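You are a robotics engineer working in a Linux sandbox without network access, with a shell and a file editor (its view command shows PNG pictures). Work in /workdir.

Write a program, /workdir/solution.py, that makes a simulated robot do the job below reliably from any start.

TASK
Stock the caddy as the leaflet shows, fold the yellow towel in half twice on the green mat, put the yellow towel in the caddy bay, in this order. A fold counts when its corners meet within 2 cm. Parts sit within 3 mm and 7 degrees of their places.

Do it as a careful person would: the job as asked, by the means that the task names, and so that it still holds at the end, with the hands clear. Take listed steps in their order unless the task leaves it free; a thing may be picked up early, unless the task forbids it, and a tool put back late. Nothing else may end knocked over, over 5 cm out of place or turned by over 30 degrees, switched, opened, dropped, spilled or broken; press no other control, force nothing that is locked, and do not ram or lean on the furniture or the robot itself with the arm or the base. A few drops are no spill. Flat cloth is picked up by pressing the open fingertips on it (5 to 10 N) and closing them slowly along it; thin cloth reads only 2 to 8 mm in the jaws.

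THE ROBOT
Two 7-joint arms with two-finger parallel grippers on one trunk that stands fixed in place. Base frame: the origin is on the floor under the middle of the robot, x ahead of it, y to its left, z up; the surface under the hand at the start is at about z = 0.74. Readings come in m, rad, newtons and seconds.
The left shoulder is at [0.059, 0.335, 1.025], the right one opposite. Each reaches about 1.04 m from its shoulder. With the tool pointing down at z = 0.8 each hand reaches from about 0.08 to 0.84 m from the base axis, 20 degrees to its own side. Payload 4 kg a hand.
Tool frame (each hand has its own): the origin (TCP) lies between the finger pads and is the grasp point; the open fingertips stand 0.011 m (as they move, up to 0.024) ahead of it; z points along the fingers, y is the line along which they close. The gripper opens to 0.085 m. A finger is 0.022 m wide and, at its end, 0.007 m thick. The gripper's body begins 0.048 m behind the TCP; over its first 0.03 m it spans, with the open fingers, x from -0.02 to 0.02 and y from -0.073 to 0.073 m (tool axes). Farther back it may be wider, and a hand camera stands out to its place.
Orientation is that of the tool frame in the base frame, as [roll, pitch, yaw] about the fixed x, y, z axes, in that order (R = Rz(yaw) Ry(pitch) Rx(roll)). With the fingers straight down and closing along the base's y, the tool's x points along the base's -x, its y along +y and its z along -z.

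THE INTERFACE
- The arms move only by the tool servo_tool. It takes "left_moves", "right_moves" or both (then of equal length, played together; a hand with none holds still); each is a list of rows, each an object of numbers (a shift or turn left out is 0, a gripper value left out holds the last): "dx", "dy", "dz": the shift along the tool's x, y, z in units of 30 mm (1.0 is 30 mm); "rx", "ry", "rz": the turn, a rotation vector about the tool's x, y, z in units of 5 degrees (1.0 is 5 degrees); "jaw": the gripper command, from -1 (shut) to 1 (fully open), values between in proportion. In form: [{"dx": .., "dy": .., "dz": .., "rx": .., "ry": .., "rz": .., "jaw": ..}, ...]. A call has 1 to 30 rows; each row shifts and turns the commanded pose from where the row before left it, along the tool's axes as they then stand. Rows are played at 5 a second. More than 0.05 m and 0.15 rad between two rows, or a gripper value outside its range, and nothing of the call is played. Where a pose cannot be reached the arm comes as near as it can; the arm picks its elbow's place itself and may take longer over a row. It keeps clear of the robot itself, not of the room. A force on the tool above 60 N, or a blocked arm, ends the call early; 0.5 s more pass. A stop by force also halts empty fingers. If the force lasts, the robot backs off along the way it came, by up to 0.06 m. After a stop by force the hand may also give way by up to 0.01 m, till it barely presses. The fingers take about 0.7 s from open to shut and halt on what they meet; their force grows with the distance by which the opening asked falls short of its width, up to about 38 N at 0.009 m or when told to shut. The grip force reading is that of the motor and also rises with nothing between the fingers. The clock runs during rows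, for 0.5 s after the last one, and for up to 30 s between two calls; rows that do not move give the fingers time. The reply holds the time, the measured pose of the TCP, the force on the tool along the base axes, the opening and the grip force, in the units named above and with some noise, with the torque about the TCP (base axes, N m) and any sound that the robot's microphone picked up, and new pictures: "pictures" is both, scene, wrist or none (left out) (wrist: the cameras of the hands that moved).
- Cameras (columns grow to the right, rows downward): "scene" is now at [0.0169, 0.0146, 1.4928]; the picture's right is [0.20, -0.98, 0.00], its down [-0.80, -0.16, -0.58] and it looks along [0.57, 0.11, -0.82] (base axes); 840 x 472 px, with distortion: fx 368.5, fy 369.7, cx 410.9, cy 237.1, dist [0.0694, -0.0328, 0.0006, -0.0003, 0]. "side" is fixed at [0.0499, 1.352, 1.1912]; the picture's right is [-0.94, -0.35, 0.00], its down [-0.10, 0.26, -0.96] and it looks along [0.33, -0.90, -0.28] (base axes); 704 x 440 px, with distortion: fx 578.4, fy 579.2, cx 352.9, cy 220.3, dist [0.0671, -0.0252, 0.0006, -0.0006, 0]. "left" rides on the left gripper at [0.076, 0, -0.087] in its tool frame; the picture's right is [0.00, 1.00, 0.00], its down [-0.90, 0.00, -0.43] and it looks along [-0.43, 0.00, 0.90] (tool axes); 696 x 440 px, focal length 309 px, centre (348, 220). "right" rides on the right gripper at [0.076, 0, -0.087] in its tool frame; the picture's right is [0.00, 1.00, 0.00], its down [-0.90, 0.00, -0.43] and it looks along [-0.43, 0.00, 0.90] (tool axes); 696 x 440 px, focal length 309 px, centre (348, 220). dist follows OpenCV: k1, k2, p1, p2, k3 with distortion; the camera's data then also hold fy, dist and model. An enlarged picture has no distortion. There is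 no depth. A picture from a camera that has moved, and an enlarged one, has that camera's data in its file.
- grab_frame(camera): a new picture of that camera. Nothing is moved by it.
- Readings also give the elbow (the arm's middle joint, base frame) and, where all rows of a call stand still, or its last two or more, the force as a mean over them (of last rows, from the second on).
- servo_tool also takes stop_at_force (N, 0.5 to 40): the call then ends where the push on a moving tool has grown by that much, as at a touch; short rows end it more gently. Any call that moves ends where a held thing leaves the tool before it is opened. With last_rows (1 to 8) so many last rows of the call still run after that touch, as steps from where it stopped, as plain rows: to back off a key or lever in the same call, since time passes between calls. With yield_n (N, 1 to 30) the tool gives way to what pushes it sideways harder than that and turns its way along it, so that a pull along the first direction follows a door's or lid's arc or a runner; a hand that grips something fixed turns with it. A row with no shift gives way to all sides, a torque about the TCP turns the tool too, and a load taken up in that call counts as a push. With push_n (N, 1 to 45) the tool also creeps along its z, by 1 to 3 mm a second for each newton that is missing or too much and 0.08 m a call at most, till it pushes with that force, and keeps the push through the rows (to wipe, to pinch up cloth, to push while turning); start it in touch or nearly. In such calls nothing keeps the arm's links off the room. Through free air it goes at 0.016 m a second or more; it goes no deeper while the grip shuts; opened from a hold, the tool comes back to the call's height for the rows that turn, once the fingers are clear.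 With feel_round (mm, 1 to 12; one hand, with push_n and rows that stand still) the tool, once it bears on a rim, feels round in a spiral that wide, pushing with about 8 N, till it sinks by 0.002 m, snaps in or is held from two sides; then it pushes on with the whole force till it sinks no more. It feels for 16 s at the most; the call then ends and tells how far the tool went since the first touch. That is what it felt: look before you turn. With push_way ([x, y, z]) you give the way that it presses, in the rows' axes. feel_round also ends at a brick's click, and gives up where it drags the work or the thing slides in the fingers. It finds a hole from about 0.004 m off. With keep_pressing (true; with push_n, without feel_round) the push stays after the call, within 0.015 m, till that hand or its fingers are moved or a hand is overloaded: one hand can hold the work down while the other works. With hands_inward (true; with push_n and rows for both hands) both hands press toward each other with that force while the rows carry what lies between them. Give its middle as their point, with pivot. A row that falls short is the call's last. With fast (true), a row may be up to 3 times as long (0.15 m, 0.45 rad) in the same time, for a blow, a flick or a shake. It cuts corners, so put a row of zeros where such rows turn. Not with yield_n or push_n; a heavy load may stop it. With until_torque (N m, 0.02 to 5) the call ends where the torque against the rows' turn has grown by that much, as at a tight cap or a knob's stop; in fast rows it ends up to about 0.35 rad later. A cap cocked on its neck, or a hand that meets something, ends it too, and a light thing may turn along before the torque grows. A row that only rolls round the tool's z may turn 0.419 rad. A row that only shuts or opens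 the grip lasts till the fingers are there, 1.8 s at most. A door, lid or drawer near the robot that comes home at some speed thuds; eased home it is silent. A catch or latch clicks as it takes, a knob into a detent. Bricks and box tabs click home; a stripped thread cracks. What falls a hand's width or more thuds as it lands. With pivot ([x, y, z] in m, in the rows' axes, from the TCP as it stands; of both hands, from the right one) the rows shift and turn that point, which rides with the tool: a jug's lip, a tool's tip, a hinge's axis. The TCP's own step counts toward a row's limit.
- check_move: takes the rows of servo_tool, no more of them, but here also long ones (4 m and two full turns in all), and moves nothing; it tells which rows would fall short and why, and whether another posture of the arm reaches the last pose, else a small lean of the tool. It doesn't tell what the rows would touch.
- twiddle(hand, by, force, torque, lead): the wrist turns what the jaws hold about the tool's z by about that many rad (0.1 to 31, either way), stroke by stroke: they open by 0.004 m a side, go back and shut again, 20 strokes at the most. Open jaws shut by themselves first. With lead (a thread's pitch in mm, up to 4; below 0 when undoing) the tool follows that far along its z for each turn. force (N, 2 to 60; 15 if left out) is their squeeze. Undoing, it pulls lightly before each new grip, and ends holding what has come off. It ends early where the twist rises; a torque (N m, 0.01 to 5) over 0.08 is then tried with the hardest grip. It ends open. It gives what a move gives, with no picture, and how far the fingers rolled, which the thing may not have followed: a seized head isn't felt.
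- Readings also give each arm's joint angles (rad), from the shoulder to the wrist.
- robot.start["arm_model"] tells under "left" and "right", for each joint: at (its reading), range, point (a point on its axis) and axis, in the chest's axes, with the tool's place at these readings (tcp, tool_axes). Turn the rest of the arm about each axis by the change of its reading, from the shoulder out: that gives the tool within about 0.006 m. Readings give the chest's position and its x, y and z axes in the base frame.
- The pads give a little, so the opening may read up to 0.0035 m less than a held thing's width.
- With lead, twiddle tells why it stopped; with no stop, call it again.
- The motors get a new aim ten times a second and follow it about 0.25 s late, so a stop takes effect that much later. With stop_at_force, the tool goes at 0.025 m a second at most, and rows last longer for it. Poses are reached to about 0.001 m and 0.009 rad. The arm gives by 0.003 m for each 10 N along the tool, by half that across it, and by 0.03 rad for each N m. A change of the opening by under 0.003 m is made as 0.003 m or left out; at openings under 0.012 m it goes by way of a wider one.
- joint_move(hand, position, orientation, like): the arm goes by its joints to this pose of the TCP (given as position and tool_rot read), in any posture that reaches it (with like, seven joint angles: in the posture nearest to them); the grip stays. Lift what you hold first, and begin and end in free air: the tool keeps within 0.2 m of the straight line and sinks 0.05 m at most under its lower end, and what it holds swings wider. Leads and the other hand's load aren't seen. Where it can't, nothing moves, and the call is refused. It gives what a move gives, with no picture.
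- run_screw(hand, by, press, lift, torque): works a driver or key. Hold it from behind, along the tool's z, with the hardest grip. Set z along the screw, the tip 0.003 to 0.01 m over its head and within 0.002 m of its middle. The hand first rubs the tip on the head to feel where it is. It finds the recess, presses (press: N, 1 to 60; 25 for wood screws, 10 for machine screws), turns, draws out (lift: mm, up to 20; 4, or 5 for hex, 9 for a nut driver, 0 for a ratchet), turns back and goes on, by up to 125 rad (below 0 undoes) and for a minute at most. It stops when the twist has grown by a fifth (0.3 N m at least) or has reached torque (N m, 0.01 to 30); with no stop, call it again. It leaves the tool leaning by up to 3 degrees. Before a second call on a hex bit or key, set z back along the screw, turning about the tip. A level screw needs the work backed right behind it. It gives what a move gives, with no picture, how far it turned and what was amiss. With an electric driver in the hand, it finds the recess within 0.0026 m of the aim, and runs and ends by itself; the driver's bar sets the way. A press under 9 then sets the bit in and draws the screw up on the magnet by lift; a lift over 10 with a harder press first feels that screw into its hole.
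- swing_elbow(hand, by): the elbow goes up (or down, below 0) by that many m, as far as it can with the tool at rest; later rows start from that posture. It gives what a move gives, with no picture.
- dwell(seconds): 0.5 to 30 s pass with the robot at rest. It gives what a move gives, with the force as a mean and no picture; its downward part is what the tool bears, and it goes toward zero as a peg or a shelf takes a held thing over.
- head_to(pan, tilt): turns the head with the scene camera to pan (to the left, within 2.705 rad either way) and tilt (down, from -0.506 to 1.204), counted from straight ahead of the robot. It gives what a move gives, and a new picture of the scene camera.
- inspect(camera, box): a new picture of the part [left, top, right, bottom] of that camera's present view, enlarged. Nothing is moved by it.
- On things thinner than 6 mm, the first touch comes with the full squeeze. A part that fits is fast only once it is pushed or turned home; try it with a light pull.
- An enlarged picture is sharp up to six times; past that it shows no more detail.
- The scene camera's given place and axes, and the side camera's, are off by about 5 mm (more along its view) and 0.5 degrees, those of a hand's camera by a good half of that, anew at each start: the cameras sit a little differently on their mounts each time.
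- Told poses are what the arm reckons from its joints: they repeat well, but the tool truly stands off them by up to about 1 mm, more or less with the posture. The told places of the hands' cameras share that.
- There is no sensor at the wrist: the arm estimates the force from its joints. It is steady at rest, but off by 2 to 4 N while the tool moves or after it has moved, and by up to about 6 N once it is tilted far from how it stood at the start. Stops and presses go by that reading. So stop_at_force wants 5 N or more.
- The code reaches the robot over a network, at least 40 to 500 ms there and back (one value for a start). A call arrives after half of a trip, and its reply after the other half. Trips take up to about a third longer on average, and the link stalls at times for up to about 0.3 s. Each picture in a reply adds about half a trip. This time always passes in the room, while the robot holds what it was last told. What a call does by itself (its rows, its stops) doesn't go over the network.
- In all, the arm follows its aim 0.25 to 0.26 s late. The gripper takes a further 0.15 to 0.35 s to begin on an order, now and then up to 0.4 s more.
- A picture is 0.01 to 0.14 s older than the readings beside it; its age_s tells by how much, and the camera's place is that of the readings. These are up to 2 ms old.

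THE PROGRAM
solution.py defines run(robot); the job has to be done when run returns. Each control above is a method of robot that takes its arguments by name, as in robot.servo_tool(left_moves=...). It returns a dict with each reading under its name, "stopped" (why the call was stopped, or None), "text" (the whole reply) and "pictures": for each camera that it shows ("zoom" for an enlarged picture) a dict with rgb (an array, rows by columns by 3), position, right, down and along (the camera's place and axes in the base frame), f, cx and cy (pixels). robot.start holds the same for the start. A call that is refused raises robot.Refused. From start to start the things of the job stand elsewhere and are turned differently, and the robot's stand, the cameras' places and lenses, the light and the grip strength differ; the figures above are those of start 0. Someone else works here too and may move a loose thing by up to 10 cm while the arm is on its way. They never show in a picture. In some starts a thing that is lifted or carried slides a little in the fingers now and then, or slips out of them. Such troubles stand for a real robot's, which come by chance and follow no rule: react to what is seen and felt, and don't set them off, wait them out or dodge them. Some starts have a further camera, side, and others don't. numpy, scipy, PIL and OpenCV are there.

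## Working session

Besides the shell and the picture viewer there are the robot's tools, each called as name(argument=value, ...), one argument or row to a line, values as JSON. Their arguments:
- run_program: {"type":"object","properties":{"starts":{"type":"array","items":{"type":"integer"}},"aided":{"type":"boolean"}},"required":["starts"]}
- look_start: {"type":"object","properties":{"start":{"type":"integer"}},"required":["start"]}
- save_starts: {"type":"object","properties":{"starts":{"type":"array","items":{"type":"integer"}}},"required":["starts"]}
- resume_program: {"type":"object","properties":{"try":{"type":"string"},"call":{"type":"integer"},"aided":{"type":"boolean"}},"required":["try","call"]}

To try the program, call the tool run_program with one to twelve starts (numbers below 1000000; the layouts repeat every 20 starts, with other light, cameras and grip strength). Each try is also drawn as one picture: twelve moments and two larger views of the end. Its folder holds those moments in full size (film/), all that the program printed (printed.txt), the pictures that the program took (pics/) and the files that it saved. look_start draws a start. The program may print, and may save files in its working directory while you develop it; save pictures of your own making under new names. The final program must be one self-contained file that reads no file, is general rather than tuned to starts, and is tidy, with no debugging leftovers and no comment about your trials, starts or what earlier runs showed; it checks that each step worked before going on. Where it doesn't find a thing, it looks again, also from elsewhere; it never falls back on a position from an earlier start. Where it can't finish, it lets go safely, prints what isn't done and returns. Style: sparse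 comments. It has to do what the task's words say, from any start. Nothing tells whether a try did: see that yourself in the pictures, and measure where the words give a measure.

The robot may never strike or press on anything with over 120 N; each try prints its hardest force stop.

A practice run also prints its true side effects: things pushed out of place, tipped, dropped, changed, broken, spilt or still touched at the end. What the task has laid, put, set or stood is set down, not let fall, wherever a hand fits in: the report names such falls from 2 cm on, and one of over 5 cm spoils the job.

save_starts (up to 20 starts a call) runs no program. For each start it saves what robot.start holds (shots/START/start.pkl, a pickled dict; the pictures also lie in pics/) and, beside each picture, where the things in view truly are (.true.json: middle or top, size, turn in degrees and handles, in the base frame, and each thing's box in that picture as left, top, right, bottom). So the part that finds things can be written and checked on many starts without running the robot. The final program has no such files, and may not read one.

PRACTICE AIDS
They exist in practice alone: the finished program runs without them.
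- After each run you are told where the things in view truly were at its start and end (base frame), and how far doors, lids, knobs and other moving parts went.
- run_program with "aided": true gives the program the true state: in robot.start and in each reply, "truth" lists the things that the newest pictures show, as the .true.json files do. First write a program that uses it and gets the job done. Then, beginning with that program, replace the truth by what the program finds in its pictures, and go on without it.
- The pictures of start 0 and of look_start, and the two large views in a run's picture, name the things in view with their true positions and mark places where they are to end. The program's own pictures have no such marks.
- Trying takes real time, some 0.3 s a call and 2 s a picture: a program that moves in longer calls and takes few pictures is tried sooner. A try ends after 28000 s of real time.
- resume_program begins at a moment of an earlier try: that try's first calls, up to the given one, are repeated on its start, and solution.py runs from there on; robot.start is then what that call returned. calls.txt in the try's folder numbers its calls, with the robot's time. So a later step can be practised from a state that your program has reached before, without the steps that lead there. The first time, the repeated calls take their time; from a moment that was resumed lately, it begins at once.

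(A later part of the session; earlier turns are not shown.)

```bash
cd /workdir && cat src/job.py && cat src/base.py
```

```text
class Job(Stocker, Folder):
    def prepare(self):
        for view in self.scene_views():
            self.mat, match = find_mat(view)
            if match > 0.45:
                break
        else:
            raise Unfinished("the mat was not found")
        self.find_caddy()
        guess = self.caddy
        for hand in HANDS:
            self.calibrate(hand)
        # The head's camera is off by as much at the mat as at the caddy.
        error = (self.caddy - guess)[:2]
        self.mat = self.mat + error * (norm(error) < 0.025)
        log("cal", [self.mount[h].round(5).tolist() for h in HANDS], self.caddy.round(4).tolist(), self.mat.round(4).tolist())

    def check_stock(self):
        missing = set(range(len(LEAFLET))) - set(self.sight_caddy("right"))
        if missing:
            raise Unfinished("no longer seen in the caddy: " + ", ".join(LEAFLET[i].name for i in missing))

    def let_go_of_all(self):
        if self.in_hand:
            self.put_back()
        elif self.caddy is not None:
            self.recover()


def run(robot):
    job = Job(robot)
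    steps = [(job.prepare, "finding the things"), (job.stock, "stocking the caddy"), (job.fold, "folding the towel and putting it in the bay"), (job.check_stock, "the last check")]
    try:
        while steps:
            steps[0][0]()
            steps.pop(0)
            log("STEP", job.state["clock"])
        print("Done: the caddy is stocked and the folded towel lies in its bay.")
    except (Unfinished, robot.Refused) as reason:
        print("Not done: %s (%s)." % (", ".join(name for _, name in steps), reason))
        log("UNFINISHED", reason)
        with contextlib.suppress(Unfinished, Lost, robot.Refused):
            job.let_go_of_all()
    report(job)
import contextlib
import copy
import functools
import itertools

import cv2
import numpy as np
from scipy import ndimage
from scipy.optimize import least_squares
from scipy.spatial.transform import Rotation as Rot

HANDS = ("left", "right")
DOWN = np.diag([-1.0, 1.0, -1.0])
MAX_OPEN = 0.085
UP = np.array([0.0, 0.0, 1.0])
SHOULDER = {"left": np.array([0.059, 0.335, 1.025]), "right": np.array([0.059, -0.335, 1.025])}
ROLL_SIGN = {"left": -1, "right": 1}
UPPER_ARM, FOREARM, WRIST_TO_TCP = 0.421, 0.314, 0.31


def unit(v):
    v = np.asarray(v, float)
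    return v / (np.linalg.norm(v) + 1e-12)


def norm(v):
    return float(np.linalg.norm(v))


def wrap(a):
    return (a + np.pi) % (2 * np.pi) - np.pi


def heading(a):
    return np.array([np.cos(a), np.sin(a)])


def bearing(v):
    return float(np.arctan2(v[1], v[0]))


def at(xy, z):
    return np.array([xy[0], xy[1], z], float)


def turn(axis, angle):
    return Rot.from_rotvec(unit(axis) * angle).as_matrix()


def down(yaw, lean=(0.0, 0.0)):
    """Fingers down, leaning toward the level vector lean by its length; at yaw 0 the camera is on the robot's side."""
    return Rot.from_rotvec([lean[1], -lean[0], 0.0]).as_matrix() @ turn(UP, yaw) @ DOWN


def yaw_lean(R):
    lean = unit(R[:2, 2]) * np.arccos(np.clip(-R[2, 2], -1, 1))
    upright = Rot.from_rotvec([lean[1], -lean[0], 0.0]).as_matrix().T @ R
    return float(np.arctan2(-upright[0, 1], upright[1, 1])), lean


def outward(hand, p):
    return bearing(np.asarray(p)[:2] - SHOULDER[hand][:2])


def elbow_and_wrist(hand, p, R):
    wrist = p - WRIST_TO_TCP * R[:, 2]
    v = wrist - SHOULDER[hand]
    d = norm(v)
    slope = np.arcsin(v[2] / d) + np.arccos(np.clip((d * d + UPPER_ARM ** 2 - FOREARM ** 2) / (2 * d * UPPER_ARM), -1, 1))
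    return SHOULDER[hand] + UPPER_ARM * at(unit(v[:2]) * np.cos(slope), np.sin(slope)), wrist


def in_reach(hand, p, R, margin=0.03):
    elbow, wrist = elbow_and_wrist(hand, p, R)
    return 0.27 < norm(wrist - SHOULDER[hand]) < UPPER_ARM + FOREARM - margin and unit(wrist - elbow) @ R[:, 2] > np.cos(1.9)


def arm_balls(hand, p, R):
    elbow, wrist = elbow_and_wrist(hand, p, R)
    return np.c_[np.r_[np.linspace(SHOULDER[hand], elbow, 6), np.linspace(elbow, wrist, 5)], np.linspace(0.1, 0.06, 11)]


def reaching(hand, p, yaw, lean=(0.0, 0.0)):
    """This orientation, leaning outward or inward by as much as it takes to reach p."""
    for extra in sorted(np.arange(-1.2, 1.2, 0.04), key=abs):
        R = down(yaw, np.asarray(lean) + extra * heading(outward(hand, p)))
        if in_reach(hand, np.asarray(p, float), R):
            return R
    return down(yaw, lean)


def tip(w):
    """How far the fingertips stand ahead of the TCP at this opening."""
    return 0.011 + 0.055 * (np.sqrt(1 - ((w / 2 - 0.005) / 0.057) ** 2) - 0.753)


def hand_balls(p, R, w):
    """Fingers, gripper, cameras and wrist as rows of centre and radius; the fingers come first."""
    balls = [(0, s * (w / 2 + 0.004), z, 0.012) for z in (0.005, -0.012) for s in (-1, 1)]
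    for s in (-1, 1):
        balls += [(0, s * (w / 2 + 0.008), -0.03, 0.017), (0, s * (w / 4 + 0.034), -0.06, 0.02), (0.055, s * 0.028, -0.152, 0.025)]
    balls += [(0, 0, -0.09, 0.04), (0, 0, -0.13, 0.042), (0, 0, -0.18, 0.042), (0, 0, -0.24, 0.055), (0, 0, -0.31, 0.07)]
    balls = np.array(balls + [(0.076, 0, -0.1, 0.02)])
    return np.c_[p + balls[:, :3] @ R.T, balls[:, 3]]


def gap_to_posts(balls, posts):
    """The least distance to upright cylinders given as rows of x, y, radius, top."""
    if not len(posts):
        return 1.0
    posts = np.asarray(posts, float)
    aside = np.linalg.norm(balls[:, None, :2] - posts[:, :2], axis=-1) - posts[:, 2]
    above = balls[:, None, 2] - posts[:, 3]
    return float((np.hypot(np.maximum(aside, 0), np.maximum(above, 0)) - balls[:, None, 3]).min())


def gap_between(a, b):
    return float((np.linalg.norm(a[:, None, :3] - b[:, :3], axis=-1) - a[:, None, 3] - b[:, 3]).min())


def roll(hand, p, yaw):
    """The last joint's turn from its natural place; its stops lie near half a turn either way."""
    return wrap(yaw - outward(hand, p) - np.pi)


def unwound(hand, p, R):
    """A pose as position, yaw and lean, with the yaw counted so that the last joint never has to pass its stop."""
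    yaw, lean = yaw_lean(R)
    return np.r_[p, outward(hand, p) + (yaw - outward(hand, p)) % (2 * np.pi), lean]


def eye_pose(hand, target, yaw, distance, ahead=0.03):
    """A pose within reach from which the hand's camera has the target in view."""
    for lean in sorted(np.arange(-0.8, 1.2, 0.04), key=abs):
        R = down(yaw, lean * heading(outward(hand, target)))
        p = target - R @ [ahead, 0, distance]
        if in_reach(hand, p, R):
            break
    return p, R


class View:
    """A picture with its camera."""

    def __init__(self, pic):
        self.rgb = np.ascontiguousarray(pic["rgb"])
        self.pos = np.array(pic["position"], float)
        u, _, vt = np.linalg.svd(np.array([pic["right"], pic["down"], pic["along"]], float).T)
        self.R = u @ vt
        self.K = np.array([[pic["f"], 0, pic["cx"]], [0, pic.get("fy", pic["f"]), pic["cy"]], [0, 0, 1]], float)
        self.dist = np.array(pic.get("dist", np.zeros(5)), float)

    def corrected(self, error):
        view = copy.copy(self)
        view.pos, view.R = self.pos + self.R @ error[:3], self.R @ Rot.from_rotvec(error[3:]).as_matrix()
        return view

    def project(self, points):
        c = (np.asarray(points, float) - self.pos) @ self.R
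        z = np.maximum(c[..., 2], 1e-3)
        x, y = c[..., 0] / z, c[..., 1] / z
        if self.dist.any():
            k1, k2, p1, p2, k3 = self.dist
            r2 = x * x + y * y
            q = np.minimum(r2, 2.5)
            s = 1 + q * (k1 + q * (k2 + q * k3))
            x, y = x * s + 2 * p1 * x * y + p2 * (r2 + 2 * x * x), y * s + p1 * (r2 + 2 * y * y) + 2 * p2 * x * y
        return np.stack([self.K[0, 0] * x + self.K[0, 2], self.K[1, 1] * y + self.K[1, 2]], -1)

    def rays(self, pixels):
        px = np.asarray(pixels, float)
        n = cv2.undistortPoints(px.reshape(-1, 1, 2), self.K, self.dist).reshape(-1, 2)
        d = np.c_[n, np.ones(len(n))] @ self.R.T
        return (d / np.linalg.norm(d, axis=1, keepdims=True)).reshape(px.shape[:-1] + (3,))

    def on_level(self, pixels, z):
        d = self.rays(pixels)
        return self.pos + d * ((z - self.pos[2]) / d[..., 2:3])

    def sample(self, points, image=None):
        px = self.project(points).astype(np.float32)
        return cv2.remap(self.rgb if image is None else image, px[..., 0], px[..., 1], cv2.INTER_LINEAR)


class Body:
    """The robot with its last readings."""

    def __init__(self, robot):
        self.robot = robot
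        self.state = {}
        self.note(robot.start)
        self.jaw = {h: 2 * min(self.width(h), MAX_OPEN) / MAX_OPEN - 1 for h in HANDS}

    def note(self, reply):
        self.state.update(reply)
        return reply

    def pos(self, hand):
        return np.array(self.state[hand + "_position"], float)

    def rot(self, hand):
        return Rot.from_euler("xyz", self.state[hand + "_tool_rot"]).as_matrix()

    def width(self, hand):
        return self.state[hand + "_gripper_width"]

    def force(self, hand):
        return np.array(self.state[hand + "_force"], float)

    def joints(self, hand):
        return np.array(self.state[hand + "_joint angles"], float)

    def leaning(self, hand, p):
        """The pose at p with the hand turned as it is, as far as that is in reach."""
        return p, reaching(hand, p, *yaw_lean(self.rot(hand)))

    def rows(self, paths, speed=0.2, spin=0.7):
        """Rows through each hand's waypoints (position, orientation, opening); None keeps a value."""
        now = {}
        for h in paths:
            yaw, lean = yaw_lean(self.rot(h))
            by_joint = np.pi + ROLL_SIGN[h] * self.joints(h)[6] + outward(h, self.pos(h))
            now[h] = np.r_[self.pos(h), by_joint + wrap(yaw - by_joint), lean, self.jaw[h]]
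        out = {h: [] for h in paths}
        for points in zip(*paths.values()):
            goal, n = {}, 1.0
            for h, point in zip(paths, points):
                p, R, w = (tuple(point) + (None, None))[:3]
                g = goal[h] = now[h].copy()
                if p is not None:
                    g[:3] = p
                if R is not None:
                    g[:6] = unwound(h, g[:3], R)
                if w is not None:
                    g[6] = np.clip(2 * w / MAX_OPEN - 1, -1, 1)
                d = g - now[h]
                n = max(n, 5 * norm(d[:3]) / speed, 5 * (abs(d[3]) + norm(d[4:6])) / spin)
            for h in paths:
                line = np.linspace(now[h], goal[h], int(np.ceil(n - 1e-6)) + 1)
                for a, b in zip(line, line[1:]):
                    Ra, Rb = down(a[3], a[4:6]), down(b[3], b[4:6])
                    step = np.r_[Ra.T @ (b - a)[:3] / 0.03, Rot.from_matrix(Ra.T @ Rb).as_rotvec(degrees=True) / 5, b[6]]
                    out[h].append(dict(zip(("dx", "dy", "dz", "rx", "ry", "rz", "jaw"), map(float, step))))
            now = goal
        return out

    def play(self, rows, pictures=None, **options):
        n = len(next(iter(rows.values())))
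        for i in range(0, n, 30):
            call = {h + "_moves": r[i:i + 30] for h, r in rows.items()}
            if pictures and i + 30 >= n:
                call["pictures"] = pictures
            reply = self.note(self.robot.servo_tool(**call, **options))
            for h, r in rows.items():
                self.jaw[h] = r[i:i + 30][-1]["jaw"]
            if reply["stopped"]:
                break
        return reply

    def go(self, paths, speed=0.2, spin=0.7, **options):
        return self.play(self.rows(paths, speed, spin), **options)

    def move(self, hand, p=None, R=None, w=None, **options):
        return self.go({hand: [(p, R, w)]}, **options)
```

```bash
cd /workdir && sed -n 280,497p src/towel.py
```

```text
        self.trail("left")

    def trail(self, hand):
        """Lifts what this hand holds and draws it down across the mat."""
        way, end = (unit((0.6, 0.8)), self.mat + (0.1, 0.186)) if hand == "left" else (-X, self.mat - (0.19, 0.06))
        posts, now = self.posts(), self.fingertips(hand)
        lift = [posture(hand, now, max(height, now[2] - MAT), yaw_lean(self.rot(hand))[0], posts) for height in (0.15, 0.4)]
        yaw = bearing(way) + np.pi / 2 if hand == "left" else -np.pi / 2
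        path = [posture(hand, end - back * way, height, yaw, posts) for back, height in ((0.42, 0.46), (0.42, 0.42), (0.06, 0.07), (0, 0.01))]
        self.go({hand: lift + path[:1]})
        self.go({hand: path[1:]}, speed=0.12)
        self.let_go({hand: way}, 0.03, 0.02)

    def fetch(self, cloth):
        """Brings the towel back to the mat by a pinch in its midst."""
        spots, posts = cloth.plan.points[cloth.depth > 0.4 * cloth.depth.max()][::60, :2], self.posts()
        for xy in sorted(spots, key=lambda xy: norm(xy - cloth.centre) + self.dice.normal(0, 0.01)):
            ways = [way for closing in (X, Y) for way in Grip(xy - BITE / 2 * closing, closing, BITE).ways("left", posts)]
            if ways:
                grips = {"left": min(ways, key=lambda way: way.cost)}
                self.park("right")
                self.hover(grips)
                self.pinch(grips)
                return self.trail("left")
        raise Unfinished("the towel is out of reach")

    def pair_grips(self, cloth, i, j, on_top):
        """The best grips at these two points of the outline and the way to lay the towel out from them, with their cost."""
        best = (np.inf, None, None)
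        for ends, way in (((i, j), X), ((j, i), -X)):
            swing = wrap(np.pi / 2 - bearing(cloth.rim[ends[0]] - cloth.rim[ends[1]]))
            if abs(swing) < 2.0:
                closing = left_of(cloth.rim[j] - cloth.rim[i])
                grips, cost = best_pair(*(tip_grips(cloth, k, closing, 1.6, on_top(k), h, self.posts(), swing) for h, k in zip(HANDS, ends)))
                best = min(best, (0.04 * cost + 0.005 * abs(swing) + 0.025 * (way[0] < 0), grips, way), key=lambda b: b[0])
        return best

    def choose_pair(self, cloth):
        """Grips at two points that likely lie on one edge of the towel, the way to lay it, and whether these are its corners."""
        like = dict(cloth.tips())
        pairs = [(i, j) for i in like for j in like if i != j]
        for i in [i for i in like if like[i] > 0.2]:
            after, before = cloth.legs(i)
            pairs += [(i, after), (before, i)]
        options = []
        for i, j in pairs:
            d, stray, q = norm(cloth.rim[i] - cloth.rim[j]), cloth.stray(i, j), [like.get(k, 0.0) for k in (i, j)]
            stale = sum(norm(cloth.rim[k] - xy) < 0.07 for k in (i, j) for xy in self.let_go_at)
            if d > 0.11 and (j - i) % len(cloth.rim) < len(cloth.rim) / 2:
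                score = 0.12 * sum(np.sqrt(q)) + 0.5 * min(d, 0.62 - d) - (2 - 1.5 * np.sqrt(min(q))) * stray - 0.06 * stale
                score -= 3 * max(0, 0.285 - d) * (cloth.area > 0.62 * AREA)
                options.append((score + self.dice.normal(0, 0.002 * min(self.flips, 12)), i, j, cloth.area > 0.7 * AREA and 0.275 < d < 0.335 and stray < 0.015))

        def layered(k):
            return cloth.area < 0.6 * AREA and like.get(k, 0) > 0.2 and min(norm(cloth.rim[e] - cloth.rim[k]) for e in cloth.legs(k)) > 0.12

        best = (0.09, None, None, False)
        for score, i, j, clean in sorted(options)[::-1]:
            if score > best[0]:
                cost, grips, way = self.pair_grips(cloth, i, j, layered)
                best = max(best, (score - cost, grips, way, clean), key=lambda b: b[0])
        log("   best %.3f" % best[0], best[2:])
        return best[1:]

    def lay_out(self, bar, way=X, length=None, drop=0.305):
        """Lays whatever hangs from the hands down along way."""
        x = self.mat[0]
        start, end = (max(x - 0.25, 0.28), min(x + 0.14, 0.77)) if way[0] > 0 else (min(x + 0.21, 0.83), x - 0.135)
        self.laid, self.ironed = way, []
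        bar.go((bar.middle, 0.36), length=length, strict=False)
        bar.lay(np.array([end, self.mat[1] - 0.01]), way, drop, abs(end - start) - drop + 0.02, 0.006, np.pi / 2, 0.11, False)
        self.let_go({h: way for h in HANDS}, 0.016, 0.03)

    def spread(self, cloth, grips, way, taut, peel):
        self.pinch_tips(grips, peel)
        bar = Bar(self)
        extent = np.abs((cloth.rim - grips["left"].tip) @ left_of(unit(grips["left"].tip - grips["right"].tip))).max()
        bar.go((bar.middle, 0.16), (bar.middle, 0.36), length=bar.length - 0.004, speed=0.15)
        if not taut:
            bar.go((np.array([max(self.mat[0] - 0.19, 0.3), self.mat[1]]), 0.37), angle=np.pi / 2, speed=0.15)
            bar.go((bar.middle, 0.37), length=0.44, stop_at_force=5)
            log("   taut", mm(bar.length))
        if cloth.area < 0.85 * AREA:
            extent = SIDES[int(not 0.298 < bar.length < 0.325)]
        self.lay_out(bar, way, bar.length - 0.006 * (not taut), np.clip(extent - 0.02, 0.278, 0.305))

    def iron(self, hand, grip):
        """One fingertip holds the cloth while the other strokes outward over the rim, which turns over whatever is folded in there."""
        pose = lambda w, height: grip.heeled(w, height, -0.0006)
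        self.make_room(hand)
        if not self.fly(hand, *pose(0.012, 0.05), 0.012):
            raise Lost
        self.move(hand, *pose(0.012, 0.004), speed=0.08)
        self.go({hand: [(*pose(w, 0.004), w) for w in np.r_[[0.012] * 3, np.linspace(0.012, grip.w, 9)]] + [(None,)] * 2}, push_n=6)
        log("   ironed", hand, round(1000 * (self.pos(hand)[2] - tip(grip.w) - MAT), 1), round(self.force(hand)[2], 1), grip.side)
        above = self.pos(hand) + 0.05 * UP
        if self.move(hand, above, speed=0.1)["stopped"]:
            self.move(hand, above, speed=0.1)

    def smooth(self, cloth):
        """Irons out the corners where the outline stays short of them; False if there is nothing left to try."""
        posts, done = self.posts(), []
        for lack, xy, out in cloth.lacks(self.laid):
            xy = cloth.lane(xy, out) if (0.009 if (xy - cloth.centre) @ self.laid > 0 else 0.016) < lack < 0.045 else None
            tried = [before for p, before in self.ironed if xy is not None and norm(p - xy) < 0.06]
            if xy is None or tried and lack > tried[-1] - 0.004 or len(tried) > 1:
                continue
            ways = [(way.cost + 0.1 * (h == "right"), h, way) for h in HANDS for way in Grip(xy + 0.026 * out, -out, 0.082).ways(h, posts) if abs(way.side) < 0.5]
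            log("   lane", mm(lack), mm(xy - cloth.centre), out.round(1), len(ways), len(tried))
            if ways and (xy + 0.026 * out)[0] > self.mat[0] - MAT_HALF[0]:
                _, hand, way = min(ways, key=lambda w: w[0])
                self.iron(hand, way)
                done.append((xy, lack))
        self.ironed += done
        return bool(done)

    def flatten(self, cloth, folded):
        """One step toward a flat towel; a folded one is opened by the top layer at its open edge, which lies far."""
        self.flips += 1
        if folded == 2:
            return self.shake_out(cloth, True, X + Y)
        if folded:
            ends = (np.linalg.norm(cloth.rim - corner, axis=1).argmin() for corner in facing(cloth.quad(), X)[:2])
            (_, grips, way), taut = self.pair_grips(cloth, *ends, lambda k: True), False
        else:
            grips, way, taut = self.choose_pair(cloth) if self.let_go_at else (None, None, False)
        if grips:
            drawing("it%02d" % self.round, self.view, cloth, [g.tip for g in grips.values()])
            self.spread(cloth, grips, way, taut, folded)
        else:
            self.shake_out(cloth, folded or self.round and self.dice.random() < 0.4)

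    def unpinch(self, hands):
        """Opens with the fingertips pressed on, which strokes the ridge flat."""
        self.play({h: [{"jaw": 2 * w / MAX_OPEN - 1} for w in (0.012, 0.012, 0.012, 0.012, 0.02, 0.028, 0.036, 0.044, 0.044, 0.044)] for h in hands}, push_n=4)
        self.go({h: [(self.pos(h) + 0.03 * UP,)] for h in hands}, speed=0.1)

    def recover(self):
        """Puts down whatever the hands still hold and lifts them clear."""
        held = [h for h in HANDS if self.holds_cloth(h)]
        if held and max(self.fingertips(h)[2] for h in held) < MAT + 0.02:
            self.unpinch(held)
        elif len(held) == 2:
            self.lay_out(Bar(self))
        elif held:
            self.make_room(held[0])
            self.trail(held[0])
        self.rise([h for h in HANDS if self.pos(h)[2] < 0.95] or HANDS)


def facing(quad, way):
    """The corners anticlockwise, beginning with the two on the side that faces this way."""
    return max((np.roll(quad, k, 0) for k in range(4)), key=lambda q: unit(q[0] + q[1] - q[2] - q[3]) @ way)


def bare(whole, top, xy, way, lanes, percentile):
    """By how much the top layer stays short of the outline this way."""
    return max(0.0, np.percentile([whole.reach(xy, way, [lane]) - top.reach(xy, way, [lane]) for lane in lanes], percentile))


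class Folder(Spreader):
    """Folds the flat towel by lifting it along the fold line and laying the hanging halves down on each other."""

    def line_grips(self, quad):
        """Top grips at both ends of the line that halves the quad from side to side, closing across that line."""
        a, b, c, d = facing(quad, Y)
        ends = (a + b) / 2, (c + d) / 2
        swing, closing = wrap(np.pi / 2 - bearing(ends[0] - ends[1])), -left_of(unit(ends[0] - ends[1]))
        ways = [Grip(xy + 0.021 * unit(quad.mean(0) - xy) - 0.022 * closing, closing, 0.044).ways(h, self.posts(), swing) for h, xy in zip(HANDS, ends)]
        grips, _ = best_pair(*ways)
        if not grips:
            raise Lost
        return grips

    def centre_grip(self, hand, grip, inset, inward, length=0.0, shift=0.0):
        """Moves a hovering grip to the middle of its edge; what the edge lacks of length is rucked up at its far end."""
        xy = grip.xy + grip.w / 2 * grip.closing
        cloth = self.close_look(hand, xy, 0.2)
        if not cloth.found:
            raise Lost
        edge = xy - inward * cloth.reach(xy, -inward, np.outer(np.linspace(-0.025, 0.025, 6), grip.closing))
        ahead, behind = (cloth.reach(edge, s * grip.closing, np.outer(np.linspace(0.012, 0.05, 8), inward)) for s in (1, -1))
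        middle = edge + inset * inward + (ahead - behind + max(length - ahead - behind, 0) * grip.closing[0]) / 2 * grip.closing
        log("   centre", hand, "moved", mm([(middle - xy) @ grip.closing, (middle - xy) @ inward]), "edge", mm(ahead + behind))
        if abs((middle - xy) @ grip.closing) > 0.025 or norm(middle - xy) > 0.045:
            raise Lost
        grip.xy = middle + (shift - grip.w / 2) * grip.closing

    def pinch_low(self, grips):
        """Gathers and shuts without lifting; returns the grips that stay empty."""
        self.gather(grips)
        self.go({h: [(self.pos(h) + z / 1000 * UP, None, 0.0) for z in (1, 1.5, 2, 2.5, 3, 3.5, 4, 4)] for h in grips})
        log("   pinched line", [self.width(h) for h in grips])
        return {h: grip for h, grip in grips.items() if not self.holds_cloth(h)}

    def pinch_line(self, grips):
        """A hand that stays empty tries again while the other holds on."""
        empty = grips
        for _ in range(3):
            self.land(empty)
            empty = self.pinch_low(empty)
            if not empty:
                return
            self.unpinch(empty)
        raise Lost

    def first_fold(self, cloth):
        grips = self.line_grips(cloth.quad())
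        layer_order(self, cloth)
        self.hover(grips)
        length = max(SIDES, key=lambda side: abs(side - norm(grips["left"].xy - grips["right"].xy) - 0.042))
        for h, s in zip(HANDS, (-1, 1)):
            self.centre_grip(h, grips[h], 0.021, s * left_of(grips[h].closing), length)
        aims(self, grips)
        self.pinch_line(grips)
        bar, drop = Bar(self), length / 2 - 0.017
        end = np.array([max(self.mat[0] - 0.125, 0.42), self.mat[1] - 0.036])
        # Turned so, the next fold line runs between the two arms.
```

```bash
cd /workdir && cat src/shop.py
```

```text
class Unfinished(Exception):
    pass


class Bench(Body):
    """The robot at the table: where things stand, and moves that keep clear of them."""

    def __init__(self, robot):
        super().__init__(robot)
        self.mount = {h: np.zeros(6) for h in HANDS}
        self.caddy = None
        self.loose, self.stocked, self.in_hand = [], [], None

    def look(self, hand):
        return View(self.note(self.robot.grab_frame(camera=hand))["pictures"][hand]).corrected(self.mount[hand])

    def hole(self, i):
        return placed(self.caddy, HOLES[i, :2])

    def posts(self):
        """What stands on the table, as upright cylinders; the strip behind the caddy is left to the leaflet."""
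        parts = self.loose + [(LEAFLET[i], self.hole(i)) for i in self.stocked]
        walls = np.r_[np.linspace((-1, 1), (1, 1), 24), np.linspace((-1, -1), (1, -1), 24), np.linspace((-1, -1), (-1, 1), 18)] * (CADDY_HALF - 0.008)
        return np.array([(*xy, kind.radius, FLOOR + kind.height) for kind, xy in parts] + [(*xy, 0.008, 0.774) for xy in placed(self.caddy, walls)] +
                        [(*placed(self.caddy, (0.27 + 0.27 * (z - TABLE), y)), 0.02, z) for y in np.arange(-0.3, 0.2, 0.02) for z in (0.8, 0.9, 1.005)])

    def route(self, hand, p, R, w, load=None):
        """Waypoints up, across and down to a pose, as low as the things on the table allow; load is the radius and the drop of a held part."""
        posts, ends = self.posts(), ((self.pos(hand), self.rot(hand)), (p, R))
        for z in np.arange(min(q[2] for q, _ in ends), 1.2, 0.015):
            tops = [(q, S) if z <= q[2] else (at(q, z), reaching(hand, at(q, z), *yaw_lean(S))) for q, S in ends]
            line = np.linspace(*(unwound(hand, *top) for top in tops), 24)[1:-1]
            balls = np.concatenate([hand_balls(q[:3], down(q[3], q[4:]), max(w, self.width(hand))) for q in line])
            if gap_to_posts(balls, posts) > 0.015 and (not load or gap_to_posts(np.c_[line[:, :2], line[:, 2] - load[1], np.zeros(len(line))], posts + [0, 0, load[0] + 0.01, 0]) > 0.015):
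                break
        return [tops[0], (*tops[1], None if load else w), (p, R)]

    def fly(self, hand, p, R, w, speed=0.24):
        self.go({hand: self.route(hand, p, R, w)}, speed)
        return norm(self.pos(hand) - p) < 0.004

    def park(self, hand):
        p = at(self.caddy[:2] + (-0.05, 0.42), 1.05) if hand == "left" else np.array([0.42, self.caddy[1] - 0.25, 1.05])
        self.fly(hand, p, reaching(hand, p, outward(hand, p) + np.pi), MAX_OPEN)

    def scene_views(self):
        """Pictures of the table from the head, turned more and more ways."""
        yield View(self.note(self.robot.grab_frame(camera="scene"))["pictures"]["scene"])
        aside = {h: at((0.35, 1.5 * SHOULDER[h][1]), 1.12) for h in HANDS}
        self.go({h: [self.leaning(h, at(self.pos(h), 1.12)), (p, reaching(h, p, outward(h, p) + np.pi))] for h, p in aside.items()})
        for pan in (0.0, -0.5, 0.5):
            yield View(self.note(self.robot.head_to(pan=pan, tilt=0.95))["pictures"]["scene"])

    def find_caddy(self):
        for view in self.scene_views():
            self.caddy, match = caddy_guess(view)
            if match > 0.7:
                return
        raise Unfinished("the caddy was not found")

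    def calibrate(self, hand):
        """Looks at the caddy's empty holes from several sides, which places both the caddy and the hand's camera."""
        self.park(HANDS[hand == "left"])
        for attempt in range(3):
            block, views = at(placed(self.caddy, BLOCK_MIDDLE), BLOCK), []
            for yaw, distance in ((-1.5, 0.13), (0, 0.2), (1.5, 0.13), (-0.7, 0.16), (0.7, 0.16))[:3 + 2 * attempt]:
                self.fly(hand, *eye_pose(hand, block, outward(hand, block) + np.pi + yaw, distance), MAX_OPEN)
                views.append(self.look(hand))
            fit = mount_error(views, self.caddy)
            if fit:
                self.mount[hand], self.caddy = fit
                return
            self.park(hand)
            self.find_caddy()
        raise Unfinished("the caddy's holes were not found")

    def parts_view(self, hand="right"):
        return PartsView(self.look(hand), placed(self.caddy, (0.04, -0.23)), self.width(hand))

    def sight_caddy(self, hand):
        """Takes the caddy's pose anew from its empty holes and its parts; returns the numbers of the parts that stand in their holes."""
        self.park(HANDS[hand == "left"])
        for _ in range(3):
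            block, views = at(placed(self.caddy, BLOCK_MIDDLE), 0.82), []
            for ahead in (0.09, 0.03):
                self.fly(hand, *eye_pose(hand, block, outward(hand, block) + np.pi, 0.2, ahead), MAX_OPEN)
                views.append(self.parts_view(hand))
            empty = [i for i in range(len(HOLES)) if i not in self.stocked]
            found = find_holes(views[0].view, self.caddy, empty, 0.02, 0.08) if empty else {}
            matches = {i: pinpoint(views, SUNK[i], self.hole(i), 0.018) for i in self.stocked}
            found.update({i: xy for i, (xy, match) in matches.items() if match > 0.08})
            if len(found) >= 4:
                pose = fitted(self.caddy, found)
                agree = [i for i, xy in found.items() if norm(xy - placed(pose, HOLES[i, :2])) < 0.004]
                log("   caddy", mm(pose - self.caddy), {i: (mm(xy - placed(pose, HOLES[i, :2])), int(100 * m)) for i, (xy, m) in matches.items()})
                if len(agree) >= 4:
                    self.caddy = pose
                    return [i for i in agree if i in self.stocked]
            self.park(hand)
            self.find_caddy()
        raise Unfinished("the caddy was not found again")


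def lying(toward):
    """The axes of a part that lies with its top toward this bearing."""
    return turn(UP, toward) @ turn((0, 1, 0), np.pi / 2)


class Stocker(Bench):
    """Moves the parts into the caddy with the right hand."""

    def survey_parts(self, passes=1):
        """Looks along the right of the caddy at least so many times, and again while parts are missing."""
        wanted = [kind for i, kind in enumerate(LEAFLET) if i not in self.stocked]
        views = self.views = []
        for k, y in enumerate((-0.235, -0.17, -0.33), 1):
            for x in (0.16, 0.02, -0.13):
                self.fly("right", *eye_pose("right", at(placed(self.caddy, (x, y)), 0.8), np.pi / 2, 0.31, 0.0), MAX_OPEN)
                views.append(self.parts_view())
            self.loose = find_parts(views, wanted, placed(self.caddy, (0.03, -0.21)), 0.17 + 0.04 * k, self.caddy)
            if len(self.loose) == len(wanted) and k >= passes:
                break
        plugs = [xy for kind, xy in self.loose if kind is PLUG]
        if len(plugs) == 2:
            self.rack_turn = bearing(plugs[0] - plugs[1])

    def plan_grip(self, i, xy):
        """The hand's orientation at the part and at its hole, such that both are in reach and clear of the other things."""
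        kind, posts = LEAFLET[i], self.posts()

        def ways(p, w, lean, yaws):
            for yaw in yaws:
                R = down(yaw, -lean * heading(yaw))
                if abs(roll("right", p, yaw)) < 2.5 and in_reach("right", p, R, 0.02) and in_reach("right", p + 0.06 * UP, R, 0.01):
                    gap = min(gap_to_posts(hand_balls(p - s * R[:, 2], R, w), posts[(posts[:, 3] > 0.78)]) for s in (0, 0.03, 0.06))
                    yield 0.05 * abs(roll("right", p, yaw)) + 100 * max(0, 0.015 - gap), yaw, R

        # The leaflet shows the plugs' flats along the caddy's sides.
        twist = self.caddy[2] - self.rack_turn if kind is PLUG else 0.0
        yaws, options = np.radians(np.arange(0, 360, 10)), []
        for lean in (0, 0.1, -0.1, 0.2, -0.2, 0.3, -0.3, 0.4, -0.4, 0.5, 0.6):
            if options and min(o[0] for o in options) < abs(lean):
                break
            takes = ways(at(xy, kind.foot + kind.grip), kind.freed + 0.008, lean, yaws)
            puts = list(ways(at(self.hole(i), FLOOR + kind.grip), kind.freed, lean, yaws + twist))
            options += [(a[0] + b[0] + abs(lean) + 0.02 * abs(a[1] - b[1]), a[2], b[2]) for a in takes for b in puts
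                        if kind is not PLUG or abs(wrap(6 * (b[1] - a[1] - twist))) < 0.1]
        if not options:
            raise Unfinished("the " + kind.name + " is out of reach")
        return min(options, key=lambda o: o[0])[1:]

    def holds_part(self, kind):
        return abs(self.width("right") - kind.held) < 0.004

    def holds_anything(self):
        """Fingers that have lost their hold take a moment to shut."""
        self.go({"right": [(None,)] * 4})
        log("   settled", self.width("right"))
        return self.width("right") > 0.004

    def back_off(self, kind):
        p, R = self.pos("right"), self.rot("right")
        self.move("right", w=kind.freed)
        self.move("right", p - max(0.065, kind.height - kind.grip + 0.045) * R[:, 2], speed=0.1)

    def set_down(self, kind, xy):
        """Lowers whatever is still in the hand till it stands, and lets go."""
        if self.holds_anything():
            self.move("right", at(xy, kind.foot + kind.grip), speed=0.025, stop_at_force=6)
        self.back_off(kind)

    def take(self, kind, xy, R):
        """Where the part stood, if it is now in the hand."""
        self.fly("right", *eye_pose("right", at(xy, kind.foot + kind.height), yaw_lean(R)[0], 0.09, 0.07), 0.07)
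        views = [self.parts_view()]
        xy, match = pinpoint(views, kind, xy)
        log("   top", kind.name, mm(xy), "%.2f" % match)
        w = kind.freed + 0.008
        self.fly("right", at(xy, kind.foot + kind.grip) - 0.075 * R[:, 2], R, max(w, 0.05), speed=0.15)
        views.append(self.parts_view())
        xy, match = pinpoint(views, kind, xy)
        last = likeness(views[1:], kind, xy[None], 0.0015)[0]
        log("   near", (1000 * xy).round(1), "%.2f %.2f" % (match, last))
        if match < 0.07 or last < 0.03:
            return None
        p = at(xy, kind.foot + kind.grip)
        self.go({"right": [(p - 0.06 * R[:, 2], R, w), (None,), (p,)]}, speed=0.1)
        if norm(self.pos("right") - p) < 0.003:
            self.move("right", w=0.0)
        log("   shut", self.width("right"), self.force("right"), mm(self.pos("right") - p))
        if not self.holds_part(kind):
            return self.back_off(kind)
        self.move("right", p + 0.035 * UP, speed=0.05)
        log("   up", self.width("right"))
        return xy if self.holds_part(kind) else self.set_down(kind, xy)

    def bring(self, kind, xy, foot, R):
        self.go({"right": self.route("right", at(xy, foot + kind.grip), R, kind.held, (kind.radius, kind.grip + 0.008))}, speed=0.15)

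    def sight_holes(self):
        """Updates the caddy's pose from the holes that the right hand's camera sees; False if they aren't there."""
        empty = [i for i in range(len(HOLES)) if i not in self.stocked]
        found = find_holes(self.look("right"), self.caddy, empty, 0.008)
        log("   holes", {j: (1000 * (xy - self.hole(j))).round(1).tolist() for j, xy in found.items()})
        if found:
            self.caddy = fitted(self.caddy, found)
        return bool(found)

    def put(self, i, R):
        kind = LEAFLET[i]
        over = lambda foot: at(self.hole(i), foot + kind.grip)
        lack = lambda: self.pos("right")[2] - kind.grip - FLOOR
        self.bring(kind, self.hole(i), BLOCK + 0.022, R)
        for _ in range(3):
            if not self.holds_part(kind):
                break
            if not self.sight_holes():
                self.move("right", *self.leaning("right", over(BLOCK + 0.1)), speed=0.12)
                if not self.sight_holes():
                    break
            self.move("right", over(BLOCK + 0.018), R, speed=0.08)
            self.move("right", over(FLOOR - 0.002), speed=0.025, stop_at_force=7)
            log("   in", mm(self.pos("right") - over(FLOOR)), self.force("right"), self.width("right"))
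            if lack() > 0.012 and self.holds_part(kind):
                self.play({"right": [{"jaw": -1}] * 3}, push_n=8, feel_round=5, push_way=(R.T @ -UP).tolist())
                log("   felt", mm(self.pos("right") - over(FLOOR)))
            if lack() < 0.022:
                self.back_off(kind)
                return True
            self.move("right", self.pos("right") + 0.02 * UP, speed=0.05)
        return False

    def stands_in_hole(self, i):
        xy, match = pinpoint([self.parts_view()], SUNK[i], self.hole(i))
        log("   stands", (1000 * (xy - self.hole(i))).round(1), "%.2f" % match)
        return match > 0.06 and norm(xy - self.hole(i)) < 0.004 or i in self.sight_caddy("right")

    def move_part(self, i, xy):
        kind = LEAFLET[i]
        others = [(k, p) for k, p in self.loose if p is not xy]
        everything, self.loose = self.loose, others
        take, put = self.plan_grip(i, xy)
        log("==", i, kind.name, self.state["clock"], [np.degrees([yaw_lean(R)[0], norm(yaw_lean(R)[1])]).round().tolist() for R in (take, put)])
        self.loose = everything
        xy = self.take(kind, xy, take)
        if xy is None:
            return False
        self.loose, self.in_hand = others, (kind, xy, take)
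        if not self.put(i, put):
            self.put_back()
            self.loose = everything
            self.sight_caddy("right")
            return False
        self.in_hand = None
        self.stocked.append(i)
        if not self.stands_in_hole(i):
            self.stocked.pop()
        return i in self.stocked

    def put_back(self):
        (kind, xy, R), self.in_hand = self.in_hand, None
        log("   put back", self.width("right"), mm(self.pos("right") - at(xy, kind.foot + kind.grip)))
        if self.holds_anything():
            self.bring(kind, xy, kind.foot + 0.055, R)
        self.set_down(kind, xy)

    def plan_turn(self, kind, xy, toward, leans, frames):
        """Poses to grip a lying part, leaning toward its foot, and to put it into the bay with its own axes as one of these frames."""
        posts, middle, options = self.posts(), at(xy, TABLE + kind.radius), []

        def fits(p, R):
            balls = hand_balls(p, R, kind.freed + 0.012)
            return (abs(roll("right", p, yaw_lean(R)[0])) < 2.6 and in_reach("right", p, R, 0.02) and in_reach("right", p + 0.06 * UP, R, 0.01)
                    and gap_to_posts(balls, posts) > 0.002 and (balls[8:, 2] - balls[8:, 3]).min() > FLOOR + 0.006)

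        for lean, yaw in itertools.product(leans, (toward, toward + np.pi)):
            p, R = at(xy + (kind.grip - kind.height / 2) * heading(toward), FLOOR + 0.025), down(yaw, -lean * heading(toward))
            for frame in frames if fits(p, R) else ():
                swing = frame @ lying(toward).T
                q = at(placed(self.caddy, BAY), FLOOR + max(kind.radius, frame[2, 2] * kind.height / 2)) + swing @ (p - middle)
                if fits(q, swing @ R):
                    options.append((abs(lean - leans[0]) + 0.05 * abs(roll("right", q, yaw_lean(swing @ R)[0])), (p, R), (q, swing @ R)))
        return min(options, key=lambda o: o[0])[1:] if options else None

    def turn_fallen(self, kind, take, put):
        (p, R), (q, S), w = take, put, kind.freed + 0.012
        if not self.fly("right", p + 0.06 * UP, R, w):
            return
        self.move("right", p, speed=0.06)
        self.move("right", w=0.0)
        log("   fallen shut", self.width("right"), self.force("right"), mm(self.pos("right") - p))
        if self.holds_part(kind):
            self.go({"right": [(p + 0.06 * UP,)] + self.route("right", q + 0.03 * UP, S, w, (kind.grip, kind.grip + 0.008))}, speed=0.12)
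            if self.holds_anything():
                self.move("right", q - 0.008 * UP, speed=0.025, stop_at_force=6)
                log("   fallen down", self.width("right"), self.force("right"), mm(self.pos("right") - q))
        self.move("right", w=w)
        self.move("right", self.pos("right") - 0.07 * self.rot("right")[:, 2], speed=0.08)

    def stand_up(self, kind):
        """Stands a fallen part in the bay; one that lies awkwardly is first laid there a better way round."""
        bay, turns = placed(self.caddy, BAY), np.arange(24) * np.pi / 12
        upright = [turn(UP, a) for a in turns]
        xy, toward, match = find_fallen(self.views, kind, placed(self.caddy, (0.03, -0.15)), 0.27, self.posts())
        log("fallen", kind.name, mm(xy), round(np.degrees(toward)), "%.2f" % match, fallen_truth(self))
        for _ in range(3):
            if match < 0.08:
                return
            self.fly("right", *eye_pose("right", at(xy, TABLE), outward("right", xy) + np.pi, 0.22, 0.02), MAX_OPEN)
            xy, toward, match = find_fallen([self.parts_view()], kind, xy, 0.06, self.posts())
            log("   close", mm(xy), round(np.degrees(toward)), "%.2f" % match, fallen_truth(self))
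            zoom(self, "right", "fa_%s_%d" % (kind.name[:4], self.state["clock"]), (0, 0, 696, 440))
            last = self.plan_turn(kind, xy, toward, (0.8, 0.65, 0.95), upright)
            handy = [] if last else [lying(a) for a in turns if all(self.plan_turn(kind, bay, a + k, (0.8,), upright) for k in (-0.15, 0.15))]
            plan = last or self.plan_turn(kind, xy, toward, (0, 0.15, -0.15, 0.3, -0.3, 0.45, -0.45), handy)
            log("   plan", bool(last), len(handy), plan and [(mm(p), round(yaw_lean(R)[0], 2), yaw_lean(R)[1].round(2)) for p, R in plan])
            if match < 0.08 or not plan:
                return
            self.turn_fallen(kind, *plan)
            if last:
                break
            xy = bay
        self.fly("right", *eye_pose("right", at(bay, 0.8), outward("right", bay) + np.pi, 0.2, 0.07), MAX_OPEN)
        xy, match = pinpoint([self.parts_view()], kind, bay, 0.03)
        log("   stood", mm(xy - bay), "%.2f" % match, fallen_truth(self))
        self.loose += [(kind, xy)] * (match > 0.07)

    def stock(self):
        self.rack_turn = np.pi / 2
        self.survey_parts()
        log("loose", [(k.name[:4], mm(xy)) for k, xy in self.loose])
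        for i, kind in enumerate(LEAFLET):
            for attempt in range(6):
                if kind.foot == TABLE and attempt and all(k is not kind for k, _ in self.loose):
                    self.stand_up(kind)
                places = [xy for k, xy in self.loose if k is kind]
                if places and self.move_part(i, places[0]):
                    break
                self.survey_parts(min(attempt + 1, 3))
            else:
                raise Unfinished("the " + kind.name + " could not be stocked")
```

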